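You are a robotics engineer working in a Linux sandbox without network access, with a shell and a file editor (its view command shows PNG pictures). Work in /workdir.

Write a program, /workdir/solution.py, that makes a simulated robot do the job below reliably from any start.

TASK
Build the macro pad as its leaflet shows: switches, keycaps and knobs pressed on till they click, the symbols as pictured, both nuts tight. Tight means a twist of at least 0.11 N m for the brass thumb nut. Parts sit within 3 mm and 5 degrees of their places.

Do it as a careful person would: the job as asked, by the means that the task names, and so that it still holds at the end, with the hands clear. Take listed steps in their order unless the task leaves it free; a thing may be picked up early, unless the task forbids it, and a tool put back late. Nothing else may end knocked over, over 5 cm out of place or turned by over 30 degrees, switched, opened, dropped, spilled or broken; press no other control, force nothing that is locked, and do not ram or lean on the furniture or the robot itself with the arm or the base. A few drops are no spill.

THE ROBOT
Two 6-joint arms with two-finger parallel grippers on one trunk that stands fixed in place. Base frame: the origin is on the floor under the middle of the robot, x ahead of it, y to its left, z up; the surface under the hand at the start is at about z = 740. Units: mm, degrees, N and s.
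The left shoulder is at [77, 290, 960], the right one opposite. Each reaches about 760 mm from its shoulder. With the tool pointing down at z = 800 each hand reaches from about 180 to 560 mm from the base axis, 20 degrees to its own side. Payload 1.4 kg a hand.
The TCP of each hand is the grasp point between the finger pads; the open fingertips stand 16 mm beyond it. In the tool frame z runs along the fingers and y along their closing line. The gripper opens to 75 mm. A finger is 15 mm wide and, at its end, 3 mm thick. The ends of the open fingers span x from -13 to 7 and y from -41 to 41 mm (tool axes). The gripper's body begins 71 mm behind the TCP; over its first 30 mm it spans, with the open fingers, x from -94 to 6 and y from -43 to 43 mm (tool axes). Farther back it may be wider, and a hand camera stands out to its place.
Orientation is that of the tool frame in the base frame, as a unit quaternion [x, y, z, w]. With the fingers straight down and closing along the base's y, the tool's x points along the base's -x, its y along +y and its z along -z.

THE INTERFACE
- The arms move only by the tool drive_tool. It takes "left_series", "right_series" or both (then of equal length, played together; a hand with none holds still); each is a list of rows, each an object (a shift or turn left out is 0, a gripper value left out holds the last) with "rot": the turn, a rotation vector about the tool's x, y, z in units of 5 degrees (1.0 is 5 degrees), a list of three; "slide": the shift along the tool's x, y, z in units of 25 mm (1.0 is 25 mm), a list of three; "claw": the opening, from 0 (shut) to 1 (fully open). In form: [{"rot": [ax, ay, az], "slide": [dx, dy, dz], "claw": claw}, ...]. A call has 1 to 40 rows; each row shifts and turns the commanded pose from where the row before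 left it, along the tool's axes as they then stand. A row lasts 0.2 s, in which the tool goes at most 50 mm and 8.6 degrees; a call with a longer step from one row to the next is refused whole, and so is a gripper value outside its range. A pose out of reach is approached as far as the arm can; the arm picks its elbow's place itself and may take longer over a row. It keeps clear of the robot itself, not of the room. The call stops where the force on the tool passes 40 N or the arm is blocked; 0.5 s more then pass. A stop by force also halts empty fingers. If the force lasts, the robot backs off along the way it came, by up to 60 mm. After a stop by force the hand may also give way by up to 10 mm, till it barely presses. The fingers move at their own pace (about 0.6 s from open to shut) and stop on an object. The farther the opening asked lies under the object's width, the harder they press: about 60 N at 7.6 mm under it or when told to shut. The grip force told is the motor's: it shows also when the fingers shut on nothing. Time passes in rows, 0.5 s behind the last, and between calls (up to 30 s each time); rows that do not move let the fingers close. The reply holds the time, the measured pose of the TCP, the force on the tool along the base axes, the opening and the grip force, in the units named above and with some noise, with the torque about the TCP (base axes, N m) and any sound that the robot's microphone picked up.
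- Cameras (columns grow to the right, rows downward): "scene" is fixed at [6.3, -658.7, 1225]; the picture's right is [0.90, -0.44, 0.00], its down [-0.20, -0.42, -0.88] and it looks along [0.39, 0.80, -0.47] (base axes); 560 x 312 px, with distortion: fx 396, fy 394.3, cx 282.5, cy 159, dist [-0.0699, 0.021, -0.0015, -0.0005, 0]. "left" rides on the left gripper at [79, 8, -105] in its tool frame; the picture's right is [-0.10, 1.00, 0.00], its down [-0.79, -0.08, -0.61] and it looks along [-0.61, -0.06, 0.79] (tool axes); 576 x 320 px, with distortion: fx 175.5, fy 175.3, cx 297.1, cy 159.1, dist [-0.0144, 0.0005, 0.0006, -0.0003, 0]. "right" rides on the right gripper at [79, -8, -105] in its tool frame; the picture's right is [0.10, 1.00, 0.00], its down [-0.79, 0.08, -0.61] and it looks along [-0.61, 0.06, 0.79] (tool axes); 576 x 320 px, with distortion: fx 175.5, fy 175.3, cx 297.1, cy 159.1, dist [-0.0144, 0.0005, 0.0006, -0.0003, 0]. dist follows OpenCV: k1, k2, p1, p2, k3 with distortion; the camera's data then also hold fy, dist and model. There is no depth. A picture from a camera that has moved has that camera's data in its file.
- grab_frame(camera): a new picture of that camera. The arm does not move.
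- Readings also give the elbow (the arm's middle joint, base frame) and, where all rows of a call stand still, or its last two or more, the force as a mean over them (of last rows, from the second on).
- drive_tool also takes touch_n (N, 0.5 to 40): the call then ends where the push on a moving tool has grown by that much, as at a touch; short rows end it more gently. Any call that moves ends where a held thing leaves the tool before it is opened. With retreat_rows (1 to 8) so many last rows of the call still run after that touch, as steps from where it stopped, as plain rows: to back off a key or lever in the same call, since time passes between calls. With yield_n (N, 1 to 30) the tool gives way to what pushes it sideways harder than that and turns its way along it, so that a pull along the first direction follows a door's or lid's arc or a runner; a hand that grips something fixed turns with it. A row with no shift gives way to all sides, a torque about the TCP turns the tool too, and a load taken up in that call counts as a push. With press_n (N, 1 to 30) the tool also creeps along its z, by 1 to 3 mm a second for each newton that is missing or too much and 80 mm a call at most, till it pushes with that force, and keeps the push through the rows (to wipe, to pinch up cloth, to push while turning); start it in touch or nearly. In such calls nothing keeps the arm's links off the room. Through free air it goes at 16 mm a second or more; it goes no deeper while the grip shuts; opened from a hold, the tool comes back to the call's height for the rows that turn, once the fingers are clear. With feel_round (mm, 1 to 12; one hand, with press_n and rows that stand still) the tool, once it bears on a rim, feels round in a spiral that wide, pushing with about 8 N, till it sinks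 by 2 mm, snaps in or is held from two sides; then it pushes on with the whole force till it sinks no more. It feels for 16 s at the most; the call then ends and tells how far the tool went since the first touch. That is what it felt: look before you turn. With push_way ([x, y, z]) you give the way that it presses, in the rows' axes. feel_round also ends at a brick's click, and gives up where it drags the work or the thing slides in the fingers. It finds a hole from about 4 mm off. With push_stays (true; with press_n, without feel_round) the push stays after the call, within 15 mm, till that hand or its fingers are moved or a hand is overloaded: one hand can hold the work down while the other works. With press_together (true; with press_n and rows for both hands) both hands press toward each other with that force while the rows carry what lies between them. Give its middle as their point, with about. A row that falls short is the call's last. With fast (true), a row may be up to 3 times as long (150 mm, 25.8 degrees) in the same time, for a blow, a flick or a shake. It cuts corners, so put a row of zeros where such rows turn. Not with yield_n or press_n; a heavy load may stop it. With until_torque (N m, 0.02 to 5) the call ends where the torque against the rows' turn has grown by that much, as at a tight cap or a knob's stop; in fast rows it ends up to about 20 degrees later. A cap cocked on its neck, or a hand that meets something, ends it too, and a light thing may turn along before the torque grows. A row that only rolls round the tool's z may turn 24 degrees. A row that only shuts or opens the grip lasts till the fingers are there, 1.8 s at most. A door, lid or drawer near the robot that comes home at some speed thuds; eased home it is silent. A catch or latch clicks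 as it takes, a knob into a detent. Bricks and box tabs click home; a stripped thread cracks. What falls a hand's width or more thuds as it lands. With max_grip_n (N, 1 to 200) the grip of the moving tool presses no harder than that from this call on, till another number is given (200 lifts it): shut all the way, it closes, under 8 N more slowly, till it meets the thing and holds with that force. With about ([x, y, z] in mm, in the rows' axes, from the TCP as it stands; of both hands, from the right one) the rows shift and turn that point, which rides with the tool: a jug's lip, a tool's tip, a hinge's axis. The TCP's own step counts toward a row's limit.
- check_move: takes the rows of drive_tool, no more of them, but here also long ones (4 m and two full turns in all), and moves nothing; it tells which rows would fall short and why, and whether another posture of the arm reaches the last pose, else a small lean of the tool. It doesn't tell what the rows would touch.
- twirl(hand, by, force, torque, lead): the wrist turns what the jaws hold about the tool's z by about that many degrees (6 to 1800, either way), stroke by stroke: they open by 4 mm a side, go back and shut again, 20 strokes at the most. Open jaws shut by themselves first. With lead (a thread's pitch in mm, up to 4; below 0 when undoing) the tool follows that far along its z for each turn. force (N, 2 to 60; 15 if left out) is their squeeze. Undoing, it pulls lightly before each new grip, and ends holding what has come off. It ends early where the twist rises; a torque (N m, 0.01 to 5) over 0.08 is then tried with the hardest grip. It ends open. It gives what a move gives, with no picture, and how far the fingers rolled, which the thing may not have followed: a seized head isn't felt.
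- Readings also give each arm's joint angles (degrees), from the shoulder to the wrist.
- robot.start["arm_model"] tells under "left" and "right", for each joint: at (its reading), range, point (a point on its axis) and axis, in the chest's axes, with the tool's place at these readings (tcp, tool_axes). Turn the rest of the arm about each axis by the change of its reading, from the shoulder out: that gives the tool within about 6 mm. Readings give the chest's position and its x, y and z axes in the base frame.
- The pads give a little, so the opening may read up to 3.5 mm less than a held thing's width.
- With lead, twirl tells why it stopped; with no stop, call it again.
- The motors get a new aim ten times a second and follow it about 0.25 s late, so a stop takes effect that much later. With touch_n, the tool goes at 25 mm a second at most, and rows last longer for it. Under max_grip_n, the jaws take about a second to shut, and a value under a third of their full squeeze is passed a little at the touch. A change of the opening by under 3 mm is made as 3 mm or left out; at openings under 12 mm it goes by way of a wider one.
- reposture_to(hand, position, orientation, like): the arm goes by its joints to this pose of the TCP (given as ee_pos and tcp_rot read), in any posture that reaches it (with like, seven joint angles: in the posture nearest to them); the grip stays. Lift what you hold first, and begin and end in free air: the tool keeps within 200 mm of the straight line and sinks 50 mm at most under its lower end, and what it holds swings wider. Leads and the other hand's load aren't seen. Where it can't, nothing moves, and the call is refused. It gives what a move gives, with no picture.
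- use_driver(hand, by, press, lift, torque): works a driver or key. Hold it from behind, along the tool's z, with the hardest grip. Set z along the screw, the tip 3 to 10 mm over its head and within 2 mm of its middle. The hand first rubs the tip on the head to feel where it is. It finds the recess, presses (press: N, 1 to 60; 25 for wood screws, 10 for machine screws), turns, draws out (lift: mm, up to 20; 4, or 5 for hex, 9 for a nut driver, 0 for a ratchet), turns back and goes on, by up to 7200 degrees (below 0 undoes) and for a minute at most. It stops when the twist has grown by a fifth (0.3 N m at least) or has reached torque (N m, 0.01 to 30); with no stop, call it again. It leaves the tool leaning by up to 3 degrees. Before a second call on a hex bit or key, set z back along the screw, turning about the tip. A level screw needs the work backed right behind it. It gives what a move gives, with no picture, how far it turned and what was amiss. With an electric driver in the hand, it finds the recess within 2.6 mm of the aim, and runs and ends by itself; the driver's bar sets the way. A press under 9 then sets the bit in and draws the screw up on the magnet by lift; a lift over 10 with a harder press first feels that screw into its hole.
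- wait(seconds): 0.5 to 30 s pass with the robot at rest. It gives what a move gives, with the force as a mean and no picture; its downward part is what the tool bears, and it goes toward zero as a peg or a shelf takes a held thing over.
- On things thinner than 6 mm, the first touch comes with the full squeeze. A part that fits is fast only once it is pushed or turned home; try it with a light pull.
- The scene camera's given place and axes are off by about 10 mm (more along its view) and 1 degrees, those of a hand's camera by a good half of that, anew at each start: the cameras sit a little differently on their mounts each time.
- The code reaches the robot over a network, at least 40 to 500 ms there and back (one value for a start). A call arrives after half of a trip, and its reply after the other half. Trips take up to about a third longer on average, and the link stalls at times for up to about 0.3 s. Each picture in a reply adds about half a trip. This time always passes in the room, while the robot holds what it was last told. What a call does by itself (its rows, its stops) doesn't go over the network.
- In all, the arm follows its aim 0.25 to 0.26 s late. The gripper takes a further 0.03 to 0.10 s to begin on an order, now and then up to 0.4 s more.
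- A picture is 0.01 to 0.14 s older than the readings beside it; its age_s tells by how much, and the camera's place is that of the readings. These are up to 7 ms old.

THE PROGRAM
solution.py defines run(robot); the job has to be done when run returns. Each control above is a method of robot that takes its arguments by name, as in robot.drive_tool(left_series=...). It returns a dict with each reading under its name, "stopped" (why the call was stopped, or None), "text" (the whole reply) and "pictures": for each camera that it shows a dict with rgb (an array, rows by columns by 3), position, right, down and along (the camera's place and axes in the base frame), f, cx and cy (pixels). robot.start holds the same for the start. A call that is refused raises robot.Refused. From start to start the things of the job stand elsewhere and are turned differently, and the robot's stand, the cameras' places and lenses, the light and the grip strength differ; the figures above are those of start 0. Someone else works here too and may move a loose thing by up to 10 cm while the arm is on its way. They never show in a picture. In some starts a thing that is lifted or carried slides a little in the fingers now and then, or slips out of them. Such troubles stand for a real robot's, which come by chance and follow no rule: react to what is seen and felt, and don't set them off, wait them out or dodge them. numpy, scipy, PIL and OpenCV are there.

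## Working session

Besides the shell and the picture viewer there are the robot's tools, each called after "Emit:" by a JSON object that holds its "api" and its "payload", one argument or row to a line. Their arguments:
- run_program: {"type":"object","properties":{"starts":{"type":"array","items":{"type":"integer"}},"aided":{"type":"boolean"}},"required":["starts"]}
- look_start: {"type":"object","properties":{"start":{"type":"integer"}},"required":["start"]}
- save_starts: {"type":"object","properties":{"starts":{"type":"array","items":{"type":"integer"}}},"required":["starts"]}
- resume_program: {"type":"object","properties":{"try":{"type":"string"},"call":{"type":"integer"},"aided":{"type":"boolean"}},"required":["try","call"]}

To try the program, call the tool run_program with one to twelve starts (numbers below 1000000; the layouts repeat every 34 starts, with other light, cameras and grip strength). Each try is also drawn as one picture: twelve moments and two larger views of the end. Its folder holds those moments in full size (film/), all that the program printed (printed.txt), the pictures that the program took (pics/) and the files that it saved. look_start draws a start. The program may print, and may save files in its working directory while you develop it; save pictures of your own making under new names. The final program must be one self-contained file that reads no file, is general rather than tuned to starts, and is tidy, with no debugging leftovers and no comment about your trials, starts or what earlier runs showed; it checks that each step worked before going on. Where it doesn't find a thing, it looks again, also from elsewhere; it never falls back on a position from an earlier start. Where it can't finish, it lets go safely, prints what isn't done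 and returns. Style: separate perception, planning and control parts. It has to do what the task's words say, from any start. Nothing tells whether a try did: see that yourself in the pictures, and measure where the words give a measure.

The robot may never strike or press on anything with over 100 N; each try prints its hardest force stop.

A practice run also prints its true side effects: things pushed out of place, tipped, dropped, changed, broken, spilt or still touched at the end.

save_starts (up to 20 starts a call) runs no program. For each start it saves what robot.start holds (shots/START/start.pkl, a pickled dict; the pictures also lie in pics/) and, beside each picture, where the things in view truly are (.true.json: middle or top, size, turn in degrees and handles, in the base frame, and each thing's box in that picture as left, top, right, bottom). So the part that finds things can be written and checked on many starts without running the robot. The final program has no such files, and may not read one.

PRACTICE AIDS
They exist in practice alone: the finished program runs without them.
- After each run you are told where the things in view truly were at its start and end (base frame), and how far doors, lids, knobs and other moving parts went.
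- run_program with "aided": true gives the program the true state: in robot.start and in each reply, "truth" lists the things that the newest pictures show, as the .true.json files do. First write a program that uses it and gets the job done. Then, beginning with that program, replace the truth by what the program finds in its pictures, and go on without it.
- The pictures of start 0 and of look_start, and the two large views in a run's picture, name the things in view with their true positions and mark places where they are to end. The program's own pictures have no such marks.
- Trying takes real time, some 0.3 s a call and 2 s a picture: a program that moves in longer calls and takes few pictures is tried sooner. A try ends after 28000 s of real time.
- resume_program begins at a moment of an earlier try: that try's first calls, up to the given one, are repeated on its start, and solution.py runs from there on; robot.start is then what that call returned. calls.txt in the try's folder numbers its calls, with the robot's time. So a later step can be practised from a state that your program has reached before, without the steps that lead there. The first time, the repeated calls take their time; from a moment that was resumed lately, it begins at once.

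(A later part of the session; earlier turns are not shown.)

```bash
cd /workdir; sed -n 170,335p src/g_planning.py
```

```text
    return spots[room > 21], 0.1 * np.maximum(45 - room[room > 21], 0)


def free_spot(arm, solids):
    """A pose of the tool, as it leans now, in which it sets the held part down on a free place."""
    spots, cramped = free_spots(solids)
    axes = np.array([rot_z(yaw) @ arm.tool[:3, :3] for yaw in YAWS])
    tools = tool_poses(axes, spots[:, None], arm.hold[:3, 3])
    costs = reach_cost(arm, tools) + cramped[:, None] + np.linalg.norm(spots - arm.tool[:3, 3], axis=1)[:, None] / 200
    tools, costs = tools.reshape(-1, 4, 4), costs.ravel()
    best = np.argsort(costs)[:60]
    return tools[best[(costs[best] + np.minimum(room_cost(clearance(tools[best], 28, solids[1:])), 50)).argmin()]]


class Grip:
    """One way to take a part: the arm, the tool's pose and the part's pose in the tool frame."""

    def __init__(self, arm, part, tool, yaw, lean, opening, square, cost):
        self.arm, self.tool, self.yaw, self.lean = arm, tool, yaw, lean
        self.opening, self.square, self.cost = opening, square, cost
        self.hold = inverse(tool) @ part.pose
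        if square:
            self.hold[:3, :3] = squared(part.kind, self.hold[:3, :3])


class Planner:
    """Chooses the next pick of a part, and either its seat or a free spot on the mat to take it to.
    After failures, `whim` adds chance to the costs, so that other ways get their turn."""
    SHIFTS = [((0, 0, 0), 0.0), ((0, 0, 1.4), 0.7), ((-2.5, 0, 0.5), 2.0), ((2.5, 0, 0.5), 2.0)]
    GAPS = [(5.0, 0.0), (3.0, 1.5), (1.8, 4.0)]

    def __init__(self, arms, solids, part, seat, whim):
        self.arms, self.solids, self.part, self.kind, self.seat = arms, solids, part, part.kind, seat
        self.whim = whim
        self.grips = sorted(self._grips(), key=lambda grip: grip.cost)
        self.entries = [self._entry_costs(arm) for arm in arms]

    def _grips(self):
        R, middle = self.part.pose[:3, :3], self.part.pose[:3, 3]
        middle = middle + UP * (self.kind is SWITCH and self.part.upright)
        true_yaws = square_yaws(self.kind, R)
        others = [yaw for yaw in YAWS if np.abs(wrap(true_yaws - yaw)).min(initial=90) > 10]
        if abs(R[2, 2]) < 0.97:
            others += list(wrap(true_yaws + 90))
        for i, yaw in enumerate(np.r_[true_yaws, others]):
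            square = i < len(true_yaws)
            skew = abs(wrap(true_yaws - yaw, 90)).min(initial=20)
            leans = LEANS if square else LEANS[2:]
            width = np.ptp(self.kind.points @ (R.T @ tool_down(yaw)[:, 1]))
            axes = np.array([tool_down(yaw, lean) for lean in leans])
            offsets = pad_point(leans * (R[2, 2] > 0.97 or not square))[:, None] + [shift for shift, _ in self.SHIFTS]
            tools = tool_poses(axes[:, None], middle, offsets)
            flat = tools.reshape(-1, 4, 4)
            reach = [reach_cost(arm, tools) for arm in self.arms]
            if not np.isfinite(reach).any():
                continue
            shut = clearance(flat, width, self.solids)
            costs = np.array([room_cost(np.minimum(clearance(flat, width + 2 * gap, self.solids), shut)) + extra
                              for gap, extra in self.GAPS]).reshape(len(self.GAPS), *tools.shape[:2])
            costs += np.array([extra for _, extra in self.SHIFTS]) + skew / 6
            for arm, arm_cost in zip(self.arms, reach):
                for j, lean in enumerate(leans):
                    total = costs[:, j] + arm_cost[j]
                    gap, shift = np.unravel_index(total.argmin(), total.shape)
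                    if np.isfinite(total.min()):
                        yield Grip(arm, self.part, tools[j, shift], yaw, lean, width + 2 * self.GAPS[gap][0], square,
                                   total.min() + self.whim())

    def _entry_costs(self, arm):
        """The cost of fitting the part, for each yaw (from the case's) and lean of the tool."""
        entry = self.seat.at(self.seat.mouth)
        tools = tool_poses(self.seat.case.pose[:3, :3] @ DOWN, entry[:3, 3], pad_point(LEANS))
        cost = reach_cost(arm, tools, 12, 23) + lean_cost(LEANS)
        possible = np.isfinite(cost)
        tools[..., 2, 3] -= 3
        room = clearance(tools[possible], self.kind.width + 2, self.solids)
        cost[possible] += np.where(room > -2.5, np.maximum(2 - room, 0), np.inf)
        return cost + self.whim(cost.shape)

    def _fits(self, spin):
        """The yaws, as indices, at which a tool that is turned by `spin` from the part can fit it."""
        if not self.kind.period:
            return np.arange(len(YAWS))
        return np.flatnonzero(np.abs(wrap(YAWS - spin - self.seat.YAW, self.kind.period)) < 7.6)

    def _entry(self, arm, R, yaw, lean):
        """The least cost, and the yaw for it, of fitting an upright part of orientation R from this grip."""
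        fits = self._fits(yaw - yaw_of(R))
        costs = self.entries[self.arms.index(arm)][fits, np.searchsorted(LEANS, lean)]
        return costs.min(), YAWS[fits[costs.argmin()]]

    def direct(self):
        """The best way straight to the seat: (cost, grip, yaw of the tool there)."""
        ways = [(np.inf, None, None)]
        for grip in self.grips if self.part.upright else []:
            if grip.square:
                cost, yaw = self._entry(grip.arm, self.part.pose, grip.yaw, grip.lean)
                ways.append((grip.cost + cost, grip, yaw))
        return min(ways, key=lambda way: way[0])

    def _landing(self, R):
        """The tilt in which a part let go in this orientation comes to rest, and the risk that it does not."""
        tilt = tilt_of(R)
        rest = min(self.kind.rests, key=lambda rest: abs(rest - tilt) - 6 * (rest == 0))
        return rest, ((rest - tilt) / 11) ** 2 + 8 * (abs(rest - tilt) > 33)

    def _next_grips(self, R):
        """For a part at rest in orientation R: (arm's index, yaw, lean's index, cost of what is then left)."""
        tilt = tilt_of(R)
        for yaw in square_yaws(self.kind, R):
            for j, lean in enumerate(LEANS):
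                for i, arm in enumerate(self.arms):
                    if tilt < 1:
                        left = self._entry(arm, R, yaw, lean)[0]
                    else:
                        turned = [tool_down(0, end) @ tool_down(yaw, lean).T @ R for end in LEANS[[0, -1]]]
                        left = min(REGRASP_COST * (1.5 + 1.5 * np.ceil(rest / 110) + 3 * (rest > tilt - 20)) + risk
                                   for rest, risk in map(self._landing, turned))
                    if np.isfinite(left):
                        yield i, yaw, j, left

    def staged(self):
        """The best way to a spot on the mat that brings the part nearer to its seat: (cost, grip, tool's pose there)."""
        spots, cramped = free_spots(self.solids)
        tools = tool_poses(DOWN, spots[:, None, None], pad_point(0))
        reach = np.array([reach_cost(arm, tools) for arm in self.arms])
        prospects, ways = {}, []
        for grip in self.grips:
            for j, lean in enumerate(LEANS):
                R = tool_down(0, lean) @ grip.hold[:3, :3]
                rest, risk = self._landing(R)
                if lean != grip.lean and (self.part.upright or not grip.square):
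                    continue
                R = turn(unit(np.cross(UP, R[:, 2])), np.radians(rest - tilt_of(R))) @ R if tilt_of(R) % 180 > 0.1 else R
                key = rest, tuple(np.rint(wrap(square_yaws(self.kind, R)[:1]) / 15)), round(yaw_of(R) / 15) * bool(
                    self.kind.period), tuple(np.rint(R[:, 2]))
                if key not in prospects:
                    prospects[key] = np.full(reach.shape[1:3], np.inf)
                    for i, yaw, k, left in self._next_grips(R):
                        costs = np.roll(reach[i, :, :, k], -round(yaw / 15), axis=1) + left
                        prospects[key] = np.minimum(prospects[key], costs)
                costs = reach[self.arms.index(grip.arm), :, :, j] + prospects[key]
                costs = costs + cramped[:, None] + np.linalg.norm(spots - self.part.pose[:3, 3], axis=1)[:, None] / 300
                costs += grip.cost + risk + REGRASP_COST + abs(lean) / 40
                for best in np.argsort(costs, axis=None)[:6]:
                    spot, yaw = np.unravel_index(best, costs.shape)
                    ways.append((costs[spot, yaw], grip, spots[spot], DOWN[yaw, j]))
        best = np.inf, None, None
        for cost, grip, spot, axes in sorted(ways, key=lambda way: way[0]):
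            if cost >= best[0]:
                break
            tool = resting(self.kind, axes @ grip.hold[:3, :3], spot) @ inverse(grip.hold)
            tool[2, 3] += max(0, 1.2 - apply(tool, hand_points(0)[0])[:, 2].min())
            cost += room_cost(clearance(tool[None], grip.opening, self.solids[1:]) - 1)[0]
            best = min(best, (cost, grip, tool), key=lambda way: way[0])
        return best


SIGHT = rot_y(-23) @ UP                   # the line from the camera that runs clear of the fingers, in tool axes
LOOK_OPENING = 20.0


def best_view(arms, solids, point, distances, others, whim):
    """The arm and the tool's pose for a picture of the point, from another side than these pictures."""
    ways = []
    for arm in arms:
```

```bash
cd /workdir; cat src/i_cell.py src/j_scout.py
```

```text
# =============================================================================
# Control: both arms and what is known of the room
# =============================================================================
def planar(shift, turn_deg):
    return spread((shift, shift, 0.01), (0.002, 0.002, turn_deg))


class Cell:
    """Takes pictures and keeps the poses of the hands, the case and the frame up to date."""

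    def __init__(self, robot):
        self.robot = robot
        self.leaflet = Leaflet()
        self.arms = [Arm(robot, hand, self.leaflet) for hand in HANDS]
        self.parts = []
        self.framed = False
        self.board = Body(board_edges())
        self.case = Body(case_edges(), pose(p=(CASE_X, 0, CASE_HEIGHT)), planar(1, 0.4),
                         [box(np.eye(4), (*-PLATE, -CASE_HEIGHT), (*PLATE, 0))])
        self.frame = Body(frame_edges(), pose(p=(FRAME_X, 0, RAIL_HEIGHT)), planar(1, 0.4), frame_boxes())

    def use(self, arm):
        """Makes room for one arm to work."""
        self.arms[1 - self.arms.index(arm)].park()
        arm.parked = False

    def loose(self, kind=None):
        return [part for part in self.parts if not part.seat and kind in (None, part.kind)]

    def count(self, kind):
        return sum(part.kind is kind for part in self.parts)

    def forget(self, part):
        self.parts = [other for other in self.parts if other is not part]

    def fixtures(self):
        """The board, then all else but the leaflet and the small parts, as boxes."""
        frame = slab(self.frame.pose, PLATE, -RAIL_HEIGHT, FRAME_HEIGHT)
        return board_boxes() + posts(self.case.pose) + self.case.solids()[:1] + [frame]

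    def solids(self, but=None):
        """All that a hand could run into, the board first."""
        return ([(T, half, 0) for T, half in self.fixtures()] + [self.leaflet.solid]
                + [part.solid() for part in self.parts if part is not but])

    def floor(self, points):
        """The height on which a part would lie at these points."""
        height = ground(points)
        level = np.concatenate([np.asarray(points, float)[..., :2], height[..., None]], -1)
        for body, top in ((self.case, 0), (self.frame, FRAME_HEIGHT)):
            over = inside(apply(inverse(body.pose), level), PLATE)
            height = np.where(over, np.maximum(height, body.pose[2, 3] + top), height)
        return height

    def snap(self, arm):
        reply = self.robot.grab_frame(camera=arm.hand)
        log("frame", arm, reply)
        return Picture(reply["pictures"][arm.hand])

    def mask(self, arm, picture):
        picture.pose = arm.model.mount
        for hull in hand_hulls(arm.opening):
            picture.hide(hull)

    def locate(self, arm, picture, widen=0.0, least=0.45):
        """Fits the camera's pose, and those of the case and the frame, to a picture. Tells whether they suit it."""
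        predicted, covariance, H = arm.model.predict(arm.q, arm.lead)
        covariance = 2 * covariance + spread(0.5 + widen, 0.15 + widen / 4)
        bodies = [self.board, self.case] + [self.frame] * (not self.framed and arm.held is not self.frame)
        sigma = np.sqrt(np.diag(covariance) + np.diag(self.case.covariance) * (1, 1, 1, 0, 0, 0))
        reach = np.clip(2.5 * picture.K[0, 0] * (sigma[:3].max() / max(predicted[2, 3], 100) + sigma[3:].max()), 4, 36)
        before, hidden = [body.pose for body in bodies], picture.hidden.copy()
        screens = [part.solid()[:2] for part in self.parts if part is not arm.held]
        if arm.held is self.frame:
            screens.append(box(arm.tool @ arm.hold, (*-PLATE - 1.5, 0), (*PLATE + 1.5, FRAME_HEIGHT)))
        elif arm.held:
            picture.pose = arm.model.mount
            picture.hide(apply(arm.hold, 1.1 * arm.held.kind.points))
        picture.pose = predicted
        fit = EdgeFit(picture, covariance, bodies, screens).run(reach)
        picture.hidden = hidden
        strays = [body for body in bodies[1:] if body.seen > 70 and body.found < 0.25 * body.seen]
        steady = [body for body in bodies if body not in strays]
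        suits = sum(body.found for body in steady) > least * (sum(body.seen for body in steady) + 10)
        log("locate", suits, [(body.found, body.seen) for body in bodies], difference(predicted, picture.pose))
        for body, T in zip(bodies[1:], before[1:]):
            if suits and body in steady:
                body.covariance = fit.block(body) + planar(0.05, 0.02)
                body.lost &= body.found < 40
            else:
                body.pose, body.lost = T, body.lost or suits
        if suits:
            arm.model.learn(H, difference(predicted, picture.pose), covariance, fit.block(picture))
        else:
            picture.pose = predicted
        self.follow_case()
        return suits

    def look(self, arm):
        picture = self.snap(arm)
        self.mask(arm, picture)
        picture.located = self.locate(arm, picture) or self.board.seen > 40 and self.locate(arm, picture, 5)
        picture.scenery = scenery(self.case.pose, self.frame.pose)
        return picture

    def follow_case(self):
        """What is on the case goes with it."""
        if self.framed:
            self.frame.pose = self.case.pose
        for part in self.parts:
            if part.seat:
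                part.pose = part.seat.at(part.seat.home)

    def update_case(self):
        """The edges that the case shows, with what has been put on it."""
        filled = [part.seat.y for part in self.parts if part.seat]
        self.case.edges = case_edges([i for i, y in enumerate(SOCKETS_Y) if y not in filled])
        if self.framed:
            self.case.edges = frame_edges(False)
            self.case.boxes = self.case.boxes[:1] + frame_boxes()
        self.follow_case()

    def doubt_case(self, shift):
        self.case.covariance = self.case.covariance + planar(shift, shift / 2)


# =============================================================================
# Control: looking for things
# =============================================================================
class Scout:
    """Moves the cameras about to find the board, the leaflet and the parts."""
    TABLE_HEIGHT = 740.0
    SURVEY = [np.array([x, side * y, 0.0]) for side in (1, -1)
              for x, row in ((0, (70, 200, 330)), (-150, (330, 200, 70)), (140, (70, 200, 330))) for y in row]
    FAR, CLOSE = (250, 280, 220), (145, 160, 185)
    LEAST_MERIT = 70.0

    def __init__(self, cell, whim):
        self.cell, self.whim = cell, whim
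        self.pictures, self.visited = [], []

    def get_bearings(self, data):
        """Finds the board in pictures from all cameras, then lets each hand learn where it truly is."""
        cell, pictures = self.cell, {name: Picture(entry) for name, entry in data.items()}
        for arm in cell.arms:
            picture = pictures[arm.hand]
            arm.model.fit_mount(picture, arm.opening)
            cell.mask(arm, picture)
            picture.pose = picture.reported
        board = find_board(pictures.values(), self.TABLE_HEIGHT)
        for arm in cell.arms:
            arm.model.begin(board)
            cell.locate(arm, pictures[arm.hand], least=0.75)
        for arm in cell.arms:
            cell.use(arm)
            located = []
            for i in range(7):
                place = (FRAME_X, arm.side * (70 + 40 * (i % 3)), 160 - 60 * min(sum(located), 1) + 5 * i)
                arm.travel(arm.within_reach(pose(tool_down(-30 * arm.side * (i % 3), 20), place)), WIDEST)
                picture = cell.snap(arm)
                arm.model.fit_mount(picture, arm.opening)
                cell.mask(arm, picture)
                located.append(any(cell.locate(arm, picture, widen, 0.7) for widen in (0, 4, 9)))
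                if sum(located) == 3:
                    break
            else:
                raise Trouble(f"the {arm.hand} camera does not find the board")
        cell.leaflet.stand(*find_leaflet(self.views([(BOARD[0] + 40, y, 0) for y in (-150, -20, 150)], (300, 330))))

    def view(self, point, distances, others=()):
        """A new picture of the point, or None where no camera gets there."""
        cell = self.cell
        arm, tool = best_view(cell.arms, cell.solids(), np.array(point, float), distances, others, self.whim)
        if arm is None:
            return None
        cell.use(arm)
        arm.travel(tool, LOOK_OPENING)
        self.pictures.append(cell.look(arm))
        return self.pictures[-1]

    def views(self, points, distances):
        return [picture for picture in (self.view(point, distances) for point in points) if picture]

    def close_views(self, point):
        """Those of the pictures at hand that show the point well, each from another side."""
        views, screens = [], self.cell.fixtures()
        for picture in sorted(self.pictures, key=lambda picture: np.linalg.norm(picture.eye - point)):
            ray = picture.eye - point
            good = np.linalg.norm(ray) < 180 and unit(ray)[2] > 0.55 and picture.local(point)[2] > 80
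            if (good and picture.shows(picture.project(point + corners([-12] * 3, [12] * 3))[None]).all()
                    and not behind(picture.eye, point[None] - 3 * UP, screens)[0]
                    and all(unit(ray) @ unit(view.eye - point) < 0.93 for view in views)):
                views.append(picture)
        return views[:3]

    def inspect(self, xy, kinds=KINDS, reach=9.0):
        """Looks closely at a spot, and lists the part that lies there if it is a new one."""
        cell = self.cell
        point = np.r_[xy[:2], cell.floor(xy) + 8]
        views = self.close_views(point)
        while len(views) < 3:
            picture = self.view(point, self.CLOSE, views)
            if picture is None:
                break
            views.append(picture)
        if not views:
            return
        guesses = [(merit, kind, raised(T, max(0, resting(kind, T[:3, :3], T[:3, 3], cell.floor)[2, 3] - T[2, 3])))
                   for merit, kind, T in recognise(views, kinds, xy, reach, cell.floor) if merit > self.LEAST_MERIT]
        log("inspect", xy, len(views), guesses and guesses[0][0], guesses and guesses[0][1].name, guesses[0][2] if guesses else pose(p=point), views)
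        if guesses and all(np.linalg.norm(guesses[0][2][:3, 3] - part.pose[:3, 3]) > 11 for part in cell.parts):
            self.enter(Part(guesses), views)

    def enter(self, part, views):
        """Lists a new part, with its symbol read. Where there are then too many of its kind, the most doubtful
        one is taken for a lacking kind, or for nothing."""
        cell = self.cell
        cell.parts.append(part)
        for picture in views:
            part.vote(picture)
        while not part.legible and len(views) < 7 and (picture := self.view(part.pose[:3, 3], self.CLOSE, views)):
            views.append(picture)
            part.vote(picture)
        if cell.count(part.kind) > part.kind.count:
            ways = [(other, [guess for guess in other.guesses if guess[1] in self.lacking()])
                    for other in cell.loose(part.kind)]
            other, guesses = min(ways, key=lambda way: way[0].guesses[0][0] - sum(guess[0] for guess in way[1][:1]))
            cell.forget(other)
            log("surplus", other, guesses and guesses[0][1].name)
            if guesses:
                self.enter(Part(guesses), self.close_views(other.pose[:3, 3]))

    def lacking(self):
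        """The kinds of which fewer parts are known than the kit has."""
        return [kind for kind in KINDS if self.cell.count(kind) < kind.count]

    def spots(self, least):
        """The places that stand out in the pictures at hand and are neither explained nor inspected."""
        cell, view = self.cell, TopView(ground)
        known = [(T, half + 1.5) for T, half in cell.fixtures()[1:] + [part.solid()[:2] for part in cell.parts]]
        for picture in self.pictures:
            view.add(picture, known + [cell.leaflet.sheet])
        return [(score, point) for score, point in view.spots(least) if distance(point, cell.leaflet.solid) > 0]

    def inspect_spots(self, least):
        """Inspects the spots one after the other, the clear ones first, till no part is lacking."""
        for _ in range(3):
            spots, count = self.spots(least) if self.lacking() else [], len(self.cell.parts)
            log("spots", spots)
            while spots and self.lacking():
                last = self.visited[-1] if self.visited else np.zeros(3)
                _, point = spots.pop(np.argmin([np.linalg.norm(point - last) + 4000 * max(0.9 - score, 0)
                                                for score, point in spots]))
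                taken = self.visited + [part.pose[:3, 3] for part in self.cell.parts]
                if all(np.linalg.norm((point - other)[:2]) > 8 for other in taken):
                    self.visited.append(point)
                    self.inspect(point)
            if len(self.cell.parts) == count:
                break

    def search_slabs(self):
        """Looks for lacking parts on top of the case and the frame."""
        cell = self.cell
        for body in [cell.case] + [cell.frame] * (not cell.framed):
            for y in np.linspace(-120, 120, 9):
                points = apply(body.pose, [(x, y + along, 0) for x in (-16, 0, 16) for along in (-8, 8)])
                picture = self.lacking() and self.view(points.mean(0) + 14 * UP, self.CLOSE)
                for point in points if picture else []:
                    merit, _, T = recognise([picture], self.lacking() or KINDS, point, 10, cell.floor)[0]
                    if merit > 100 and all(np.linalg.norm(T[:3, 3] - part.pose[:3, 3]) > 11 for part in cell.parts):
                        self.inspect(T[:3, 3])

    def search(self, near=None):
        """Looks for the parts that are lacking: first round a point, then everywhere."""
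        self.pictures, self.visited = [], []
        points = self.SURVEY
        if near is not None:
            self.inspect(near, self.lacking() or KINDS, 14.0)
            points = sorted(points, key=lambda point: np.linalg.norm(point - near))
        for batch in (points,) if near is None else (points[:4], points[4:]):
            if self.lacking():
                self.views(sorted(batch, key=lambda point: point[1] < 0), self.FAR)
                self.inspect_spots(0.6)
        self.search_slabs()
        self.inspect_spots(0.4)

    def find_again(self, body):
        """Finds the case or the frame after it has been moved."""
        cell, last = self.cell, body.pose
        pictures = self.views([last[:3, 3] * (1, 1, 0) + (0, y, 0) for y in (-90, 0, 90)], (300, 330))
        wooden = body is cell.frame or cell.framed
        rough = (find_frame if wooden else find_case)(pictures, last)
        tries = [(0, last)]
        for picture in pictures:
            for level in {last[2, 3], 0.0, RAIL_HEIGHT} if body is cell.frame else {last[2, 3]}:
                body.pose = raised(rough, level - rough[2, 3])
                body.covariance = spread((9, 9, 0.01), (0.002, 0.002, 5))
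                tries.append((EdgeFit(picture, spread(0.3, 0.1), [body]).run(20).share_found(), body.pose))
        share, body.pose = max(tries, key=lambda entry: entry[0])
        body.covariance, body.lost = planar(2, 1), share < 0.4
        cell.follow_case()
        if body.lost:
            raise Trouble("the case or the frame is not to be found")
```

```bash
cd /workdir; cat src/k_skills.py src/l_large.py
```

```text
# =============================================================================
# Control: taking, putting down and fitting
# =============================================================================
class Handling:
    """The moves of one hand with one thing."""
    GRIP_N = 35.0

    def __init__(self, cell, arm):
        self.cell, self.arm = cell, arm
        cell.use(arm)

    def look(self):
        picture = self.cell.look(self.arm)
        if self.cell.case.lost:
            raise Missing("the case is not where it was")
        return picture

    def align(self, goal, across, along, point=(0, 0, 10), rounds=3, see=None):
        """Corrects and looks in turn, till the hand is seen at the pose that `goal()` gives."""
        for _ in range(rounds):
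            self.arm.settle(goal(), across, along, point, 8)
            picture = self.look()
            if see:
                see(picture)
            if self.arm.settle(goal(), 1.25 * across, 1.25 * along, point, 0):
                break
        return picture

    def follow_part(self, picture, part, slack):
        """Refines the pose of a part that lies about. Returns what it explains of the picture."""
        moves, limits = freedoms(part.kind, part.pose, False, (slack, slack, 0.02), 3.0)
        if tilt_of(part.pose) % 180 > 10:
            moves, limits = np.vstack([moves[:3], np.r_[0, 0, 0, np.radians(2.5) * UP]]), np.r_[limits[:3], 1.0]
        gain, part.pose = fit_part([Patch(picture, part.pose[:3, 3])], part.kind, part.pose, moves, limits)
        return gain

    def confirm(self, picture, part):
        """Makes sure that the part still lies as it did."""
        gain = self.follow_part(picture, part, 3.0)
        _, _, rival = recognise([picture], [part.kind], part.pose[:3, 3], 7.5, self.cell.floor)[0]
        patch = Patch(picture, part.pose[:3, 3], 22)
        own, other = (patch.explain(part.kind, T)[0] for T in (part.pose, rival))
        odd = oddness([picture], part.kind, part.pose[:3, 3])
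        log("hover", gain, own, other, odd, part.pose, rival, picture)
        if gain < 40 or other > 1.25 * own + 30 or odd > 45:
            raise Missing(f"the {part.kind.name} is not where it was")
        if part.vote(picture):
            raise Trouble(f"the {part.kind.name} faces another way than it seemed to")

    def take(self, part, grip):
        arm, kind = self.arm, part.kind
        level = inverse(part.pose) @ grip.tool
        arm.travel(raised(grip.tool, HOVER), grip.opening)
        part.lost = True
        self.confirm(self.look(), part)
        part.guesses = [(np.inf, kind, part.pose)]
        arm.settle(raised(part.pose @ level, HOVER), 2.0, 4.0, tries=4)
        for height, across, along in ((10, 0.9, 2.0), (0, 0.8, 0.6)):
            arm.slide(raised(part.pose @ level, height + 1), 4)
            picture = self.align(lambda: raised(part.pose @ level, height), across, along, rounds=2,
                                 see=lambda picture: self.follow_part(picture, part, 1.5))
            if part.vote(picture):
                raise Trouble(f"the {kind.name} faces another way than it seemed to")
        miss = arm.error(part.pose @ level)
        if np.abs(miss[:3]).max() > 3.5:
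            raise Trouble(f"the fingers do not get round the {kind.name}")
        arm.fingers(0, 2, max_grip_n=self.GRIP_N)
        hold = inverse(arm.tool) @ part.pose
        hold[1, 3] = 0
        if grip.square:
            hold[:3, :3] = squared(kind, hold[:3, :3])
        width = np.ptp(apply(hold, kind.points)[:, 1])
        log("closed", arm.opening, width, miss, hold[:3, 3], "wanted", grip.hold[:3, 3])
        if not width - 6 < arm.opening < width + 1.5:
            arm.fingers(grip.opening, 2)
            raise Trouble(f"the {kind.name} does not lie well in the fingers")
        arm.held, arm.hold = part, hold
        arm.rise(HOVER)
        arm.hold = shifted(arm.hold, self.see_held(self.look()))

    def see_held(self, picture, reach=4.0, level=False):
        """How the picture shifts the held part in the hand: across the line of sight, or on the level."""
        arm, kind = self.arm, self.arm.held.kind
        tool = picture.pose @ inverse(arm.model.mount)
        T, across = tool @ arm.hold, tool[:3, 1]
        way = unit(np.cross(across, UP if level else T[:3, 3] - picture.eye))
        patch = Patch(picture, T[:3, 3], 19)
        steps = np.linspace(-reach, reach, 2 * int(reach / 0.8) + 1)
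        best = max(steps, key=lambda step: patch.explain(kind, shifted(T, step * way))[0] - step ** 2)
        moves = np.c_[0.4 * np.array([way, across]), np.zeros((2, 3))]
        gain, seen = fit_part([patch], kind, shifted(T, best * way), moves, np.array([4.0, 1.2]))
        shift = (seen[:3, 3] - T[:3, 3]) @ way
        log("   held", gain, shift)
        return shift * way @ tool[:3, :3] * (gain > 60)

    def let_go(self, opening, lift=HOVER):
        self.arm.fingers(opening, 3)
        self.arm.held = None
        self.arm.rise(lift)

    def put_down(self, part, tool, opening):
        """Sets the held part down where it is with the tool in this pose."""
        arm, kind = self.arm, part.kind
        spot = (tool @ arm.hold)[:3, 3]

        def goal(height):
            T = resting(kind, tool[:3, :3] @ arm.hold[:3, :3], spot, self.cell.floor) @ inverse(arm.hold)
            return raised(T, height + max(0, self.cell.floor(spot) + 0.7 - apply(T, hand_points(0)[0])[:, 2].min()))

        arm.travel(goal(HOVER))
        arm.hold = shifted(arm.hold, self.see_held(self.look()))
        arm.slide(goal(5), 5)
        self.align(lambda: goal(4), 2.5, 1.5, rounds=1)
        arm.slide(goal(0.5), 1.5)
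        arm.settle(goal(0), 4.0, 0.6, tries=5)
        T = arm.tool @ arm.hold
        log("put", T, arm.error(goal(0)))
        part.lost = not part.upright or tilt_of(T) > 10
        level = exp_rot(np.cross(T[:3, 2], UP)) @ T[:3, :3]
        part.pose = T if part.lost else resting(kind, level, T[:3, 3], self.cell.floor)
        self.let_go(opening + 4)

    def push(self, force, point):
        """Leans on a point of the hand from above with this force, and eases off."""
        arm = self.arm
        rest, load = arm.q + arm.band.mean(0), arm.load(-force * UP, apply(arm.tool, point))
        arm.play([rest + share * load for share in (0.25, 0.5, 0.75, 1, 1, 1, 1, 0.6, 0.2)])


class Pecking(Handling):
    """Finds a narrow opening by touching down again and again, each time a little elsewhere."""
    SEARCH = [(0, 0)] * 4 + [0.42 * np.sqrt(i) * np.array([np.cos(2.4 * i), np.sin(2.4 * i)]) for i in range(2, 26)]

    def __init__(self, cell, arm):
        super().__init__(cell, arm)
        self.trim, self.pecks = np.zeros(6), 0

    def peck(self, goal, point, depth=5.0):
        """One touch at the pose that `goal()` gives. Returns the picture after it and the miss of the point."""
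        arm = self.arm
        arm.peck(goal(), self.trim, max(5.0, 3 - arm.error(goal(), point)[2]), depth)
        self.cell.doubt_case(0.3)
        picture = self.look()
        miss = arm.error(goal())
        miss[:3] = (arm.error(goal(), point)[:3] - np.cross(miss[3:], arm.tool[:3, :3] @ point)) * (1, 1, 0)
        self.trim += np.clip(miss, -4, 4) * max(0.35, 1 / (1 + 0.7 * self.pecks))
        self.pecks += 1
        return picture, -arm.error(goal(), point)[:3]


class Fitting(Pecking):
    """Brings a held part into its seat."""

    def __init__(self, cell, arm, seat, yaw, lean):
        super().__init__(cell, arm)
        self.part, self.seat, self.kind, self.yaw, self.lean = arm.held, seat, seat.kind, yaw, lean
        self.clicks = arm.clicks

    @property
    def clicked(self):
        return self.arm.clicks > self.clicks

    @property
    def foot(self):
        return apply(self.arm.hold, (0, 0, -self.kind.height / 2))

    def goal(self, height, aside=(0, 0)):
        """The tool's pose with the part upright, this far from the seat's mouth."""
        R = self.cell.case.pose[:3, :3] @ tool_down(self.yaw, self.lean)
        R = exp_rot(np.cross(R @ self.arm.hold[:3, 2], UP)) @ R
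        middle = self.seat.at(self.seat.mouth + height)[:3, 3] + self.cell.case.pose[:3, :2] @ aside
        return pose(R, middle - R @ self.arm.hold[:3, 3])

    def flat_spot(self):
        """The nearest free place on the top round the seat: its height and its offset from the seat's mouth."""
        cell, seat = self.cell, self.seat
        height = FRAME_HEIGHT * cell.framed - seat.mouth
        asides = np.array([(x, y) for x in (-24, -21, -18, -15, 0, 15, 18, 21, 24) for y in range(-24, 25, 6)], float)
        asides = asides[np.abs(asides[:, 1] + seat.y) < PLATE[1] - 4]
        places = asides + (0, seat.y)
        rise = [part.solid() for part in cell.parts if part.seat]
        rise += [(*box(cell.case.pose, (-3.5, y - 3.5, 0), (3.5, y + 3.5, SHAFT_HEIGHT)), 3.5) for y in STUDS_Y + SHAFTS_Y]
        points = apply(cell.case.pose, np.c_[places, np.full(len(places), 8.0)])
        room = np.min([distance(points, solid) for solid in rise], axis=0) - self.kind.width / 2
        room[inside(places, WINDOW + (4, 8), (0, WINDOW_Y))] = -9
        tools = np.array([self.goal(height, aside) for aside in asides])
        room = np.minimum(room, clearance(tools, self.arm.opening + 1, rise) + 1)
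        cost = 3 * np.maximum(3 - room, 0) + np.linalg.norm(asides, axis=1) / 10 + np.maximum(np.abs(asides[:, 0]) - 20, 0) / 2
        return height, asides[(cost + reach_cost(self.arm, tools, 12, 20)).argmin()]

    def gauge(self):
        """Sets the part down on a flat spot. That tells how far it stands out of the fingers, and the picture
        then tells where it lies between them."""
        arm, (height, aside) = self.arm, self.flat_spot()
        arm.slide(self.goal(10, aside), 4)
        self.align(lambda: self.goal(9, aside), 1.5, 2.5, self.foot, 1)
        arm.slide(self.goal(height + 6, aside), 4)
        for touch in range(5):
            picture, miss = self.peck(lambda: self.goal(height, aside), self.foot, 7.0 if touch % 2 else 5.5)
            arm.hold = shifted(arm.hold, -np.clip(miss[2], -4, 3) * arm.tool[2, :3])
            arm.hold = shifted(arm.hold, self.see_held(picture, 3.2, True))
            log("gauge", aside, miss, arm.force[2], arm.hold[:3, 3], picture)
            if touch and abs(miss[2]) < 0.45:
                break
        arm.slide(self.goal(6, aside), 4)
        arm.slide(self.goal(6), 4)

    def press_in(self):
        """Presses the part down with the fingers that hold it. Tells whether it has gone in for good."""
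        for force in self.seat.forces:
            if not self.clicked:
                self.push(force, self.foot)
        picture = self.look()
        depth = self.arm.error(self.goal(0), self.foot)[2]
        slip = np.linalg.norm(self.see_held(picture, 3.2, True))
        enough = {"switch": 2.8, "nut": 2.2}.get(self.kind.family, self.seat.mouth - self.seat.home - 0.7)
        log("pressed", self.clicked, depth, slip, picture)
        return self.clicked or depth - slip > enough

    def enter(self):
        arm = self.arm
        arm.travel(arm.within_reach(self.goal(16)))
        arm.hold = shifted(arm.hold, self.see_held(self.look()))
        self.gauge()
        for count, aside in enumerate(self.SEARCH, 1):
            picture, miss = self.peck(lambda: self.goal(0, aside), self.foot)
            log("peck", np.array(aside), miss, arm.force[2], self.clicked, picture)
            sunk = miss[2] < -self.seat.sunk
            if self.clicked or sunk and self.press_in():
                return
            if sunk or count % 10 == 0:
                arm.slide(self.goal(8), 4)
                self.gauge()
        raise Trouble(f"the {self.kind.name} does not go in")

    def press_from_above(self, height, force):
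        """Presses on the top of the part with the shut fingers; its underside is at this height."""
        arm = self.arm
        tip = np.array([1.5 + 5.5 * np.sign(self.lean), 0, FINGER_TIP])

        def goal():
            R = self.cell.case.pose[:3, :3] @ tool_down(self.yaw, self.lean)
            return pose(R, apply(self.cell.case.pose, (0, self.seat.y, height + self.kind.height)) - R @ tip)

        arm.fingers(0, 1, max_grip_n=15)
        for _ in range(6):
            _, miss = self.peck(goal, tip, 3.0)
            log("top", miss)
            if np.linalg.norm(miss[:2]) < 1.6:
                self.push(force, tip)
                break
        arm.rise(HOVER)

    def fit(self):
        """Takes the part into its seat, lets go and sees that it is home. A nut is left standing on its thread."""
        arm, seat, part = self.arm, self.seat, self.part
        self.enter()
        part.pose = arm.tool @ arm.hold
        self.let_go(self.kind.width + (8 if abs(wrap(self.yaw, 180)) > 45 else 3.5))
        for force in (16, 24, 32, None):
            height = seen_height(self.look(), seat, seat.mouth - 3 if self.kind is NUT else seat.home)
            log("seen", height, self.clicked)
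            if self.clicked or height is not None and (self.kind is NUT or force is None and height < seat.home + 0.6):
                part.seat, part.lost = seat, False
                return self.cell.update_case()
            if force is None or height is None:
                raise Missing(f"the {self.kind.name} is not in its seat")
            self.press_from_above(max(height, seat.home + 0.8), force)


def seen_height(picture, seat, guess):
    """The height of the part's underside as the picture shows it, or None if it is not upright in its seat."""
    patch = Patch(picture, seat.at(guess)[:3, 3], 19)
    guess = max(guess + np.arange(-2, 4.1), key=lambda height: patch.explain(seat.kind, seat.at(height))[0])
    moves = np.c_[0.4 * np.eye(3), np.zeros((3, 3))]
    gain, T = fit_part([patch], seat.kind, seat.at(guess), moves, np.array([0.4, 0.4, 5.0]))
    _, _, rival = recognise([picture], [seat.kind], T[:3, 3], 4.5, lambda xy: T[2, 3] - seat.kind.height / 2 + 0 * xy[..., 0])[0]
    other = patch.explain(seat.kind, rival)[0]
    log("   height", gain, other, T[:3, 3] - seat.at(0)[:3, 3], rival, picture)
    return T[2, 3] - seat.at(0)[2, 3] if gain > 50 and other < 1.3 * gain + 30 else None


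# =============================================================================
# Control: the case, the frame and the nuts
# =============================================================================
class Dragging(Handling):
    """Draws one end of the case over the mat by its stud."""
    GRIP_N, MOST_PULL, OPENING, PAD = 30.0, 14.0, 24.0, (1.5, 0.0, 11.0)

    def pull(self, way):
        """Draws the hand this way, harder and harder till what it holds follows. Returns how far it went."""
        arm, start, force, gone = self.arm, self.arm.tool, 2.0, np.zeros(3)
        while np.linalg.norm(left := way - gone) > 3 and force < self.MOST_PULL:
            q = arm.model.joints(shifted(start, gone + unit(left) * min(np.linalg.norm(left), 6)))
            load = arm.load(force * (unit(left) + 0.3 * UP), apply(arm.tool, self.PAD))
            arm.play([q + arm.band.mean(0) + load] * 2)
            gone = (apply(arm.tool, self.PAD) - apply(start, self.PAD)) * (1, 1, 0)
            force += 1.2 * (np.linalg.norm(way - gone) > np.linalg.norm(left) - 2.5)
            log("pull", force, gone, arm.force, arm.error(start))
        arm.fingers(0, 2)
        return (apply(arm.tool, self.PAD) - apply(start, self.PAD)) * (1, 1, 0)

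    def drag(self, y, target, yaw, lean):
        arm, case = self.arm, self.cell.case

        def goal(height):
            return tool_poses(tool_down(yaw, lean), apply(case.pose, (0, y, STUD_HEIGHT - 4 + height)), self.PAD)

        arm.travel(arm.within_reach(goal(HOVER)), self.OPENING)
        self.align(lambda: goal(15), 2.0, 3.0, rounds=1)
        arm.slide(goal(1), 4)
        self.align(lambda: goal(0), 1.5, 1.2, rounds=2)
        arm.fingers(0, 2, max_grip_n=self.GRIP_N)
        stud, pivot = apply(case.pose, [(0, y, 0), (0, -y, 0)])
        stud += self.pull((target - stud) * (1, 1, 0))
        along = unit(stud - pivot) * np.sign(y)
        case.pose = pose(np.c_[np.cross(along, UP), along, UP], stud - y * along)
        self.cell.doubt_case(5)
        self.let_go(self.OPENING, 2 * HOVER)
        self.look()


class Framing(Pecking):
    """Takes the wooden frame by its long sides and lowers it over the studs."""
    GRIP_N, OPENING, PAD = 30.0, 66.0, np.array([1.5, 0.0, 9.0])

    def __init__(self, cell, arm, yaw, lean, along):
        super().__init__(cell, arm)
        self.level = tool_poses(tool_down(yaw, lean), np.array([0, along, FRAME_HEIGHT / 2]), self.PAD)
        self.grasp = np.array([0, along, 0])

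    def see(self, picture, doubt=1.0):
        """Refines the held frame's pose in the hand."""
        arm, in_world = self.arm, picture.pose
        H = carry(arm.hold[:3, 3] - self.PAD) @ np.kron(np.eye(2), arm.hold[:3, :3])
        covariance = H @ spread((0.5, doubt, doubt), (2 * doubt, 0.7, 0.5)) @ H.T
        frame = Body(frame_edges(), arm.hold, covariance, frame_boxes())
        picture.pose = arm.model.mount
        share = EdgeFit(picture, spread(0.01, 0.001), [frame]).run(8 * doubt).share_found()
        picture.pose = in_world
        log("   frame", share, frame.seen, difference(np.eye(4), self.level @ frame.pose))
        if share > 0.45:
            arm.hold = frame.pose
        elif doubt < 4:
            self.see(picture, 2 * doubt)
        else:
            raise Trouble("the frame is not to be seen in the fingers")

    def take(self):
        arm, frame = self.arm, self.cell.frame

        def goal(height):
            return raised(frame.pose @ self.level, height)

        def check(_):
            if frame.lost:
                raise Missing("the frame is not where it was")

        arm.travel(arm.within_reach(goal(30)), self.OPENING)
        self.align(lambda: goal(25), 2.0, 4.0, rounds=1, see=check)
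        arm.slide(goal(1), 5)
        self.align(lambda: goal(0), 1.2, 1.0, rounds=2, see=check)
        arm.fingers(0, 2, max_grip_n=self.GRIP_N)
        if abs(arm.opening - 2 * PLATE[0] + 1) > 3:
            arm.fingers(self.OPENING, 2)
            raise Trouble("the frame does not lie well in the fingers")
        arm.held, arm.hold = frame, inverse(self.level)
        arm.rise(30)
        self.see(self.look(), 2.0)

    def goal(self, height, aside=(0, 0)):
        """The tool's pose with the frame level and this high over the studs' tops."""
        case, hold = self.cell.case.pose, self.arm.hold
        R = case[:3, :3] @ hold[:3, :3].T
        return pose(R, apply(case, self.grasp + (*aside, STUD_HEIGHT + height)) - R @ apply(hold, self.grasp))

    def ends(self):
        """Where the two holes are from the studs' tops."""
        studs = np.array([(0, y, 0) for y in STUDS_Y])
        return apply(inverse(self.cell.case.pose) @ self.arm.tool @ self.arm.hold, studs) - studs - STUD_HEIGHT * UP

    def lower(self):
        arm = self.arm
        arm.travel(arm.within_reach(self.goal(14)))
        self.see(self.look())
        self.align(lambda: self.goal(8), 1.2, 2.0, self.PAD, 2, self.see)
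        for aside in self.SEARCH:
            picture, _ = self.peck(lambda: self.goal(0, aside), self.PAD, 5.5)
            self.see(picture)
            log("peck", np.array(aside), self.ends().ravel(), arm.force[2], picture)
            if self.ends()[:, 2].max() < -2:
                arm.play([arm.aim + arm.load(-share * UP, arm.tool[:3, 3]) for share in (1, 2, 3, 3)])
                self.see(self.look())
                log("deeper", self.ends().ravel(), arm.force[2])
                if self.ends()[:, 2].max() < -3.5:
                    return
        raise Trouble("the frame does not go over the studs")

    def put_on(self):
        """Puts the frame on the case and sees that it lies flat on it."""
        cell, frame = self.cell, self.cell.frame
        self.take()
        self.lower()
        self.let_go(WIDEST, 35)
        cell.framed = True
        cell.doubt_case(1)
        cell.update_case()
        picture = self.look()
        seen = Body(frame_edges(False), cell.case.pose, spread((1.5, 1.5, 4), (2, 2, 0.5)), frame_boxes())
        share = EdgeFit(picture, spread(0.1, 0.03), [cell.board, seen]).run(8).share_found()
        gaps = apply(seen.pose, [(0, y, 0) for y in STUDS_Y])[:, 2] - CASE_HEIGHT
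        log("framed", share, gaps, seen.pose, picture)
        if gaps.max() > 2.5:
            cell.framed, frame.pose = False, seen.pose
            cell.update_case()
            raise Trouble("the frame does not lie flat on the case")


class Tightening(Handling):
    """Screws a nut down stroke by stroke, and tightens it."""
    PITCH, OPENING = 0.7, 26.0
    LIGHT_N, HARD_N, TWIST = 15.0, 60.0, 0.2

    def __init__(self, cell, arm, seat, lean, yaws):
        super().__init__(cell, arm)
        self.seat, self.lean, self.yaws = seat, lean, yaws
        self.height = seat.mouth - 3

    def tool(self, yaw):
        return nut_tool(self.seat.at(self.height)[:3, 3], yaw, self.lean)

    def swing(self, yaws, opening=None, **options):
        return self.arm.follow(self.arm.model.joints(np.array([self.tool(yaw) for yaw in yaws])), opening, **options)

    def see(self, picture):
        T = self.seat.at(self.height)
        gain, T = fit_part([Patch(picture, T[:3, 3])], NUT, T, np.c_[0.4 * np.eye(3), np.zeros((3, 3))],
                           np.array([0.5, 0.5, 4.0]))
        log("   nut", gain, T[:3, 3] - self.seat.at(0)[:3, 3], self.height)
        if gain < 60:
            raise Missing("the nut is not on its stud")
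        self.height = np.clip(T[2, 3] - self.seat.at(0)[2, 3], self.seat.home, self.seat.mouth)

    def stroke(self, grip):
        """Turns the nut once and goes back. Returns whether the twist stopped the stroke."""
        arm = self.arm
        self.cell.doubt_case(1.5)
        self.align(lambda: self.tool(self.yaws[0]), 1.5, 1.2, rounds=1, see=self.see)
        arm.fingers(0, 1, max_grip_n=grip)
        if abs(arm.opening - NUT.width) > 3:
            raise Trouble("the nut does not lie well in the fingers")
        stopped = self.swing(self.yaws[1:], until_torque=self.TWIST)
        log("stroke", grip, stopped, arm.torque, arm.force, np.degrees(arm.lead), yaw_of(self.cell.case.pose))
        yaw = self.yaws[np.argmin([np.linalg.norm(arm.error(self.tool(yaw))[3:]) for yaw in self.yaws])]
        arm.fingers(self.OPENING, 2)
        self.swing(self.yaws[self.yaws >= yaw][::-1])
        return bool(stopped)

    def tighten(self):
        arm, seat = self.arm, self.seat
        arm.travel(arm.within_reach(raised(self.tool(self.yaws[0]), HOVER)), self.OPENING)
        self.height = seen_height(self.look(), seat, self.height - 2)
        if self.height is None:
            raise Missing("the nut is not on its stud")
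        arm.slide(self.tool(self.yaws[0]), 4)
        advance = self.PITCH * np.ptp(self.yaws) / 360
        for _ in range(int(1.5 * (self.height - seat.home) / advance) + 1):
            self.stroke(self.LIGHT_N)
            if self.height < seat.home + 0.5:
                break
        for grip in (15, 15, 15, 25, 25, 40, 40, 60, 60, 60):
            self.stroke(grip)
        arm.rise(2 * HOVER)
```

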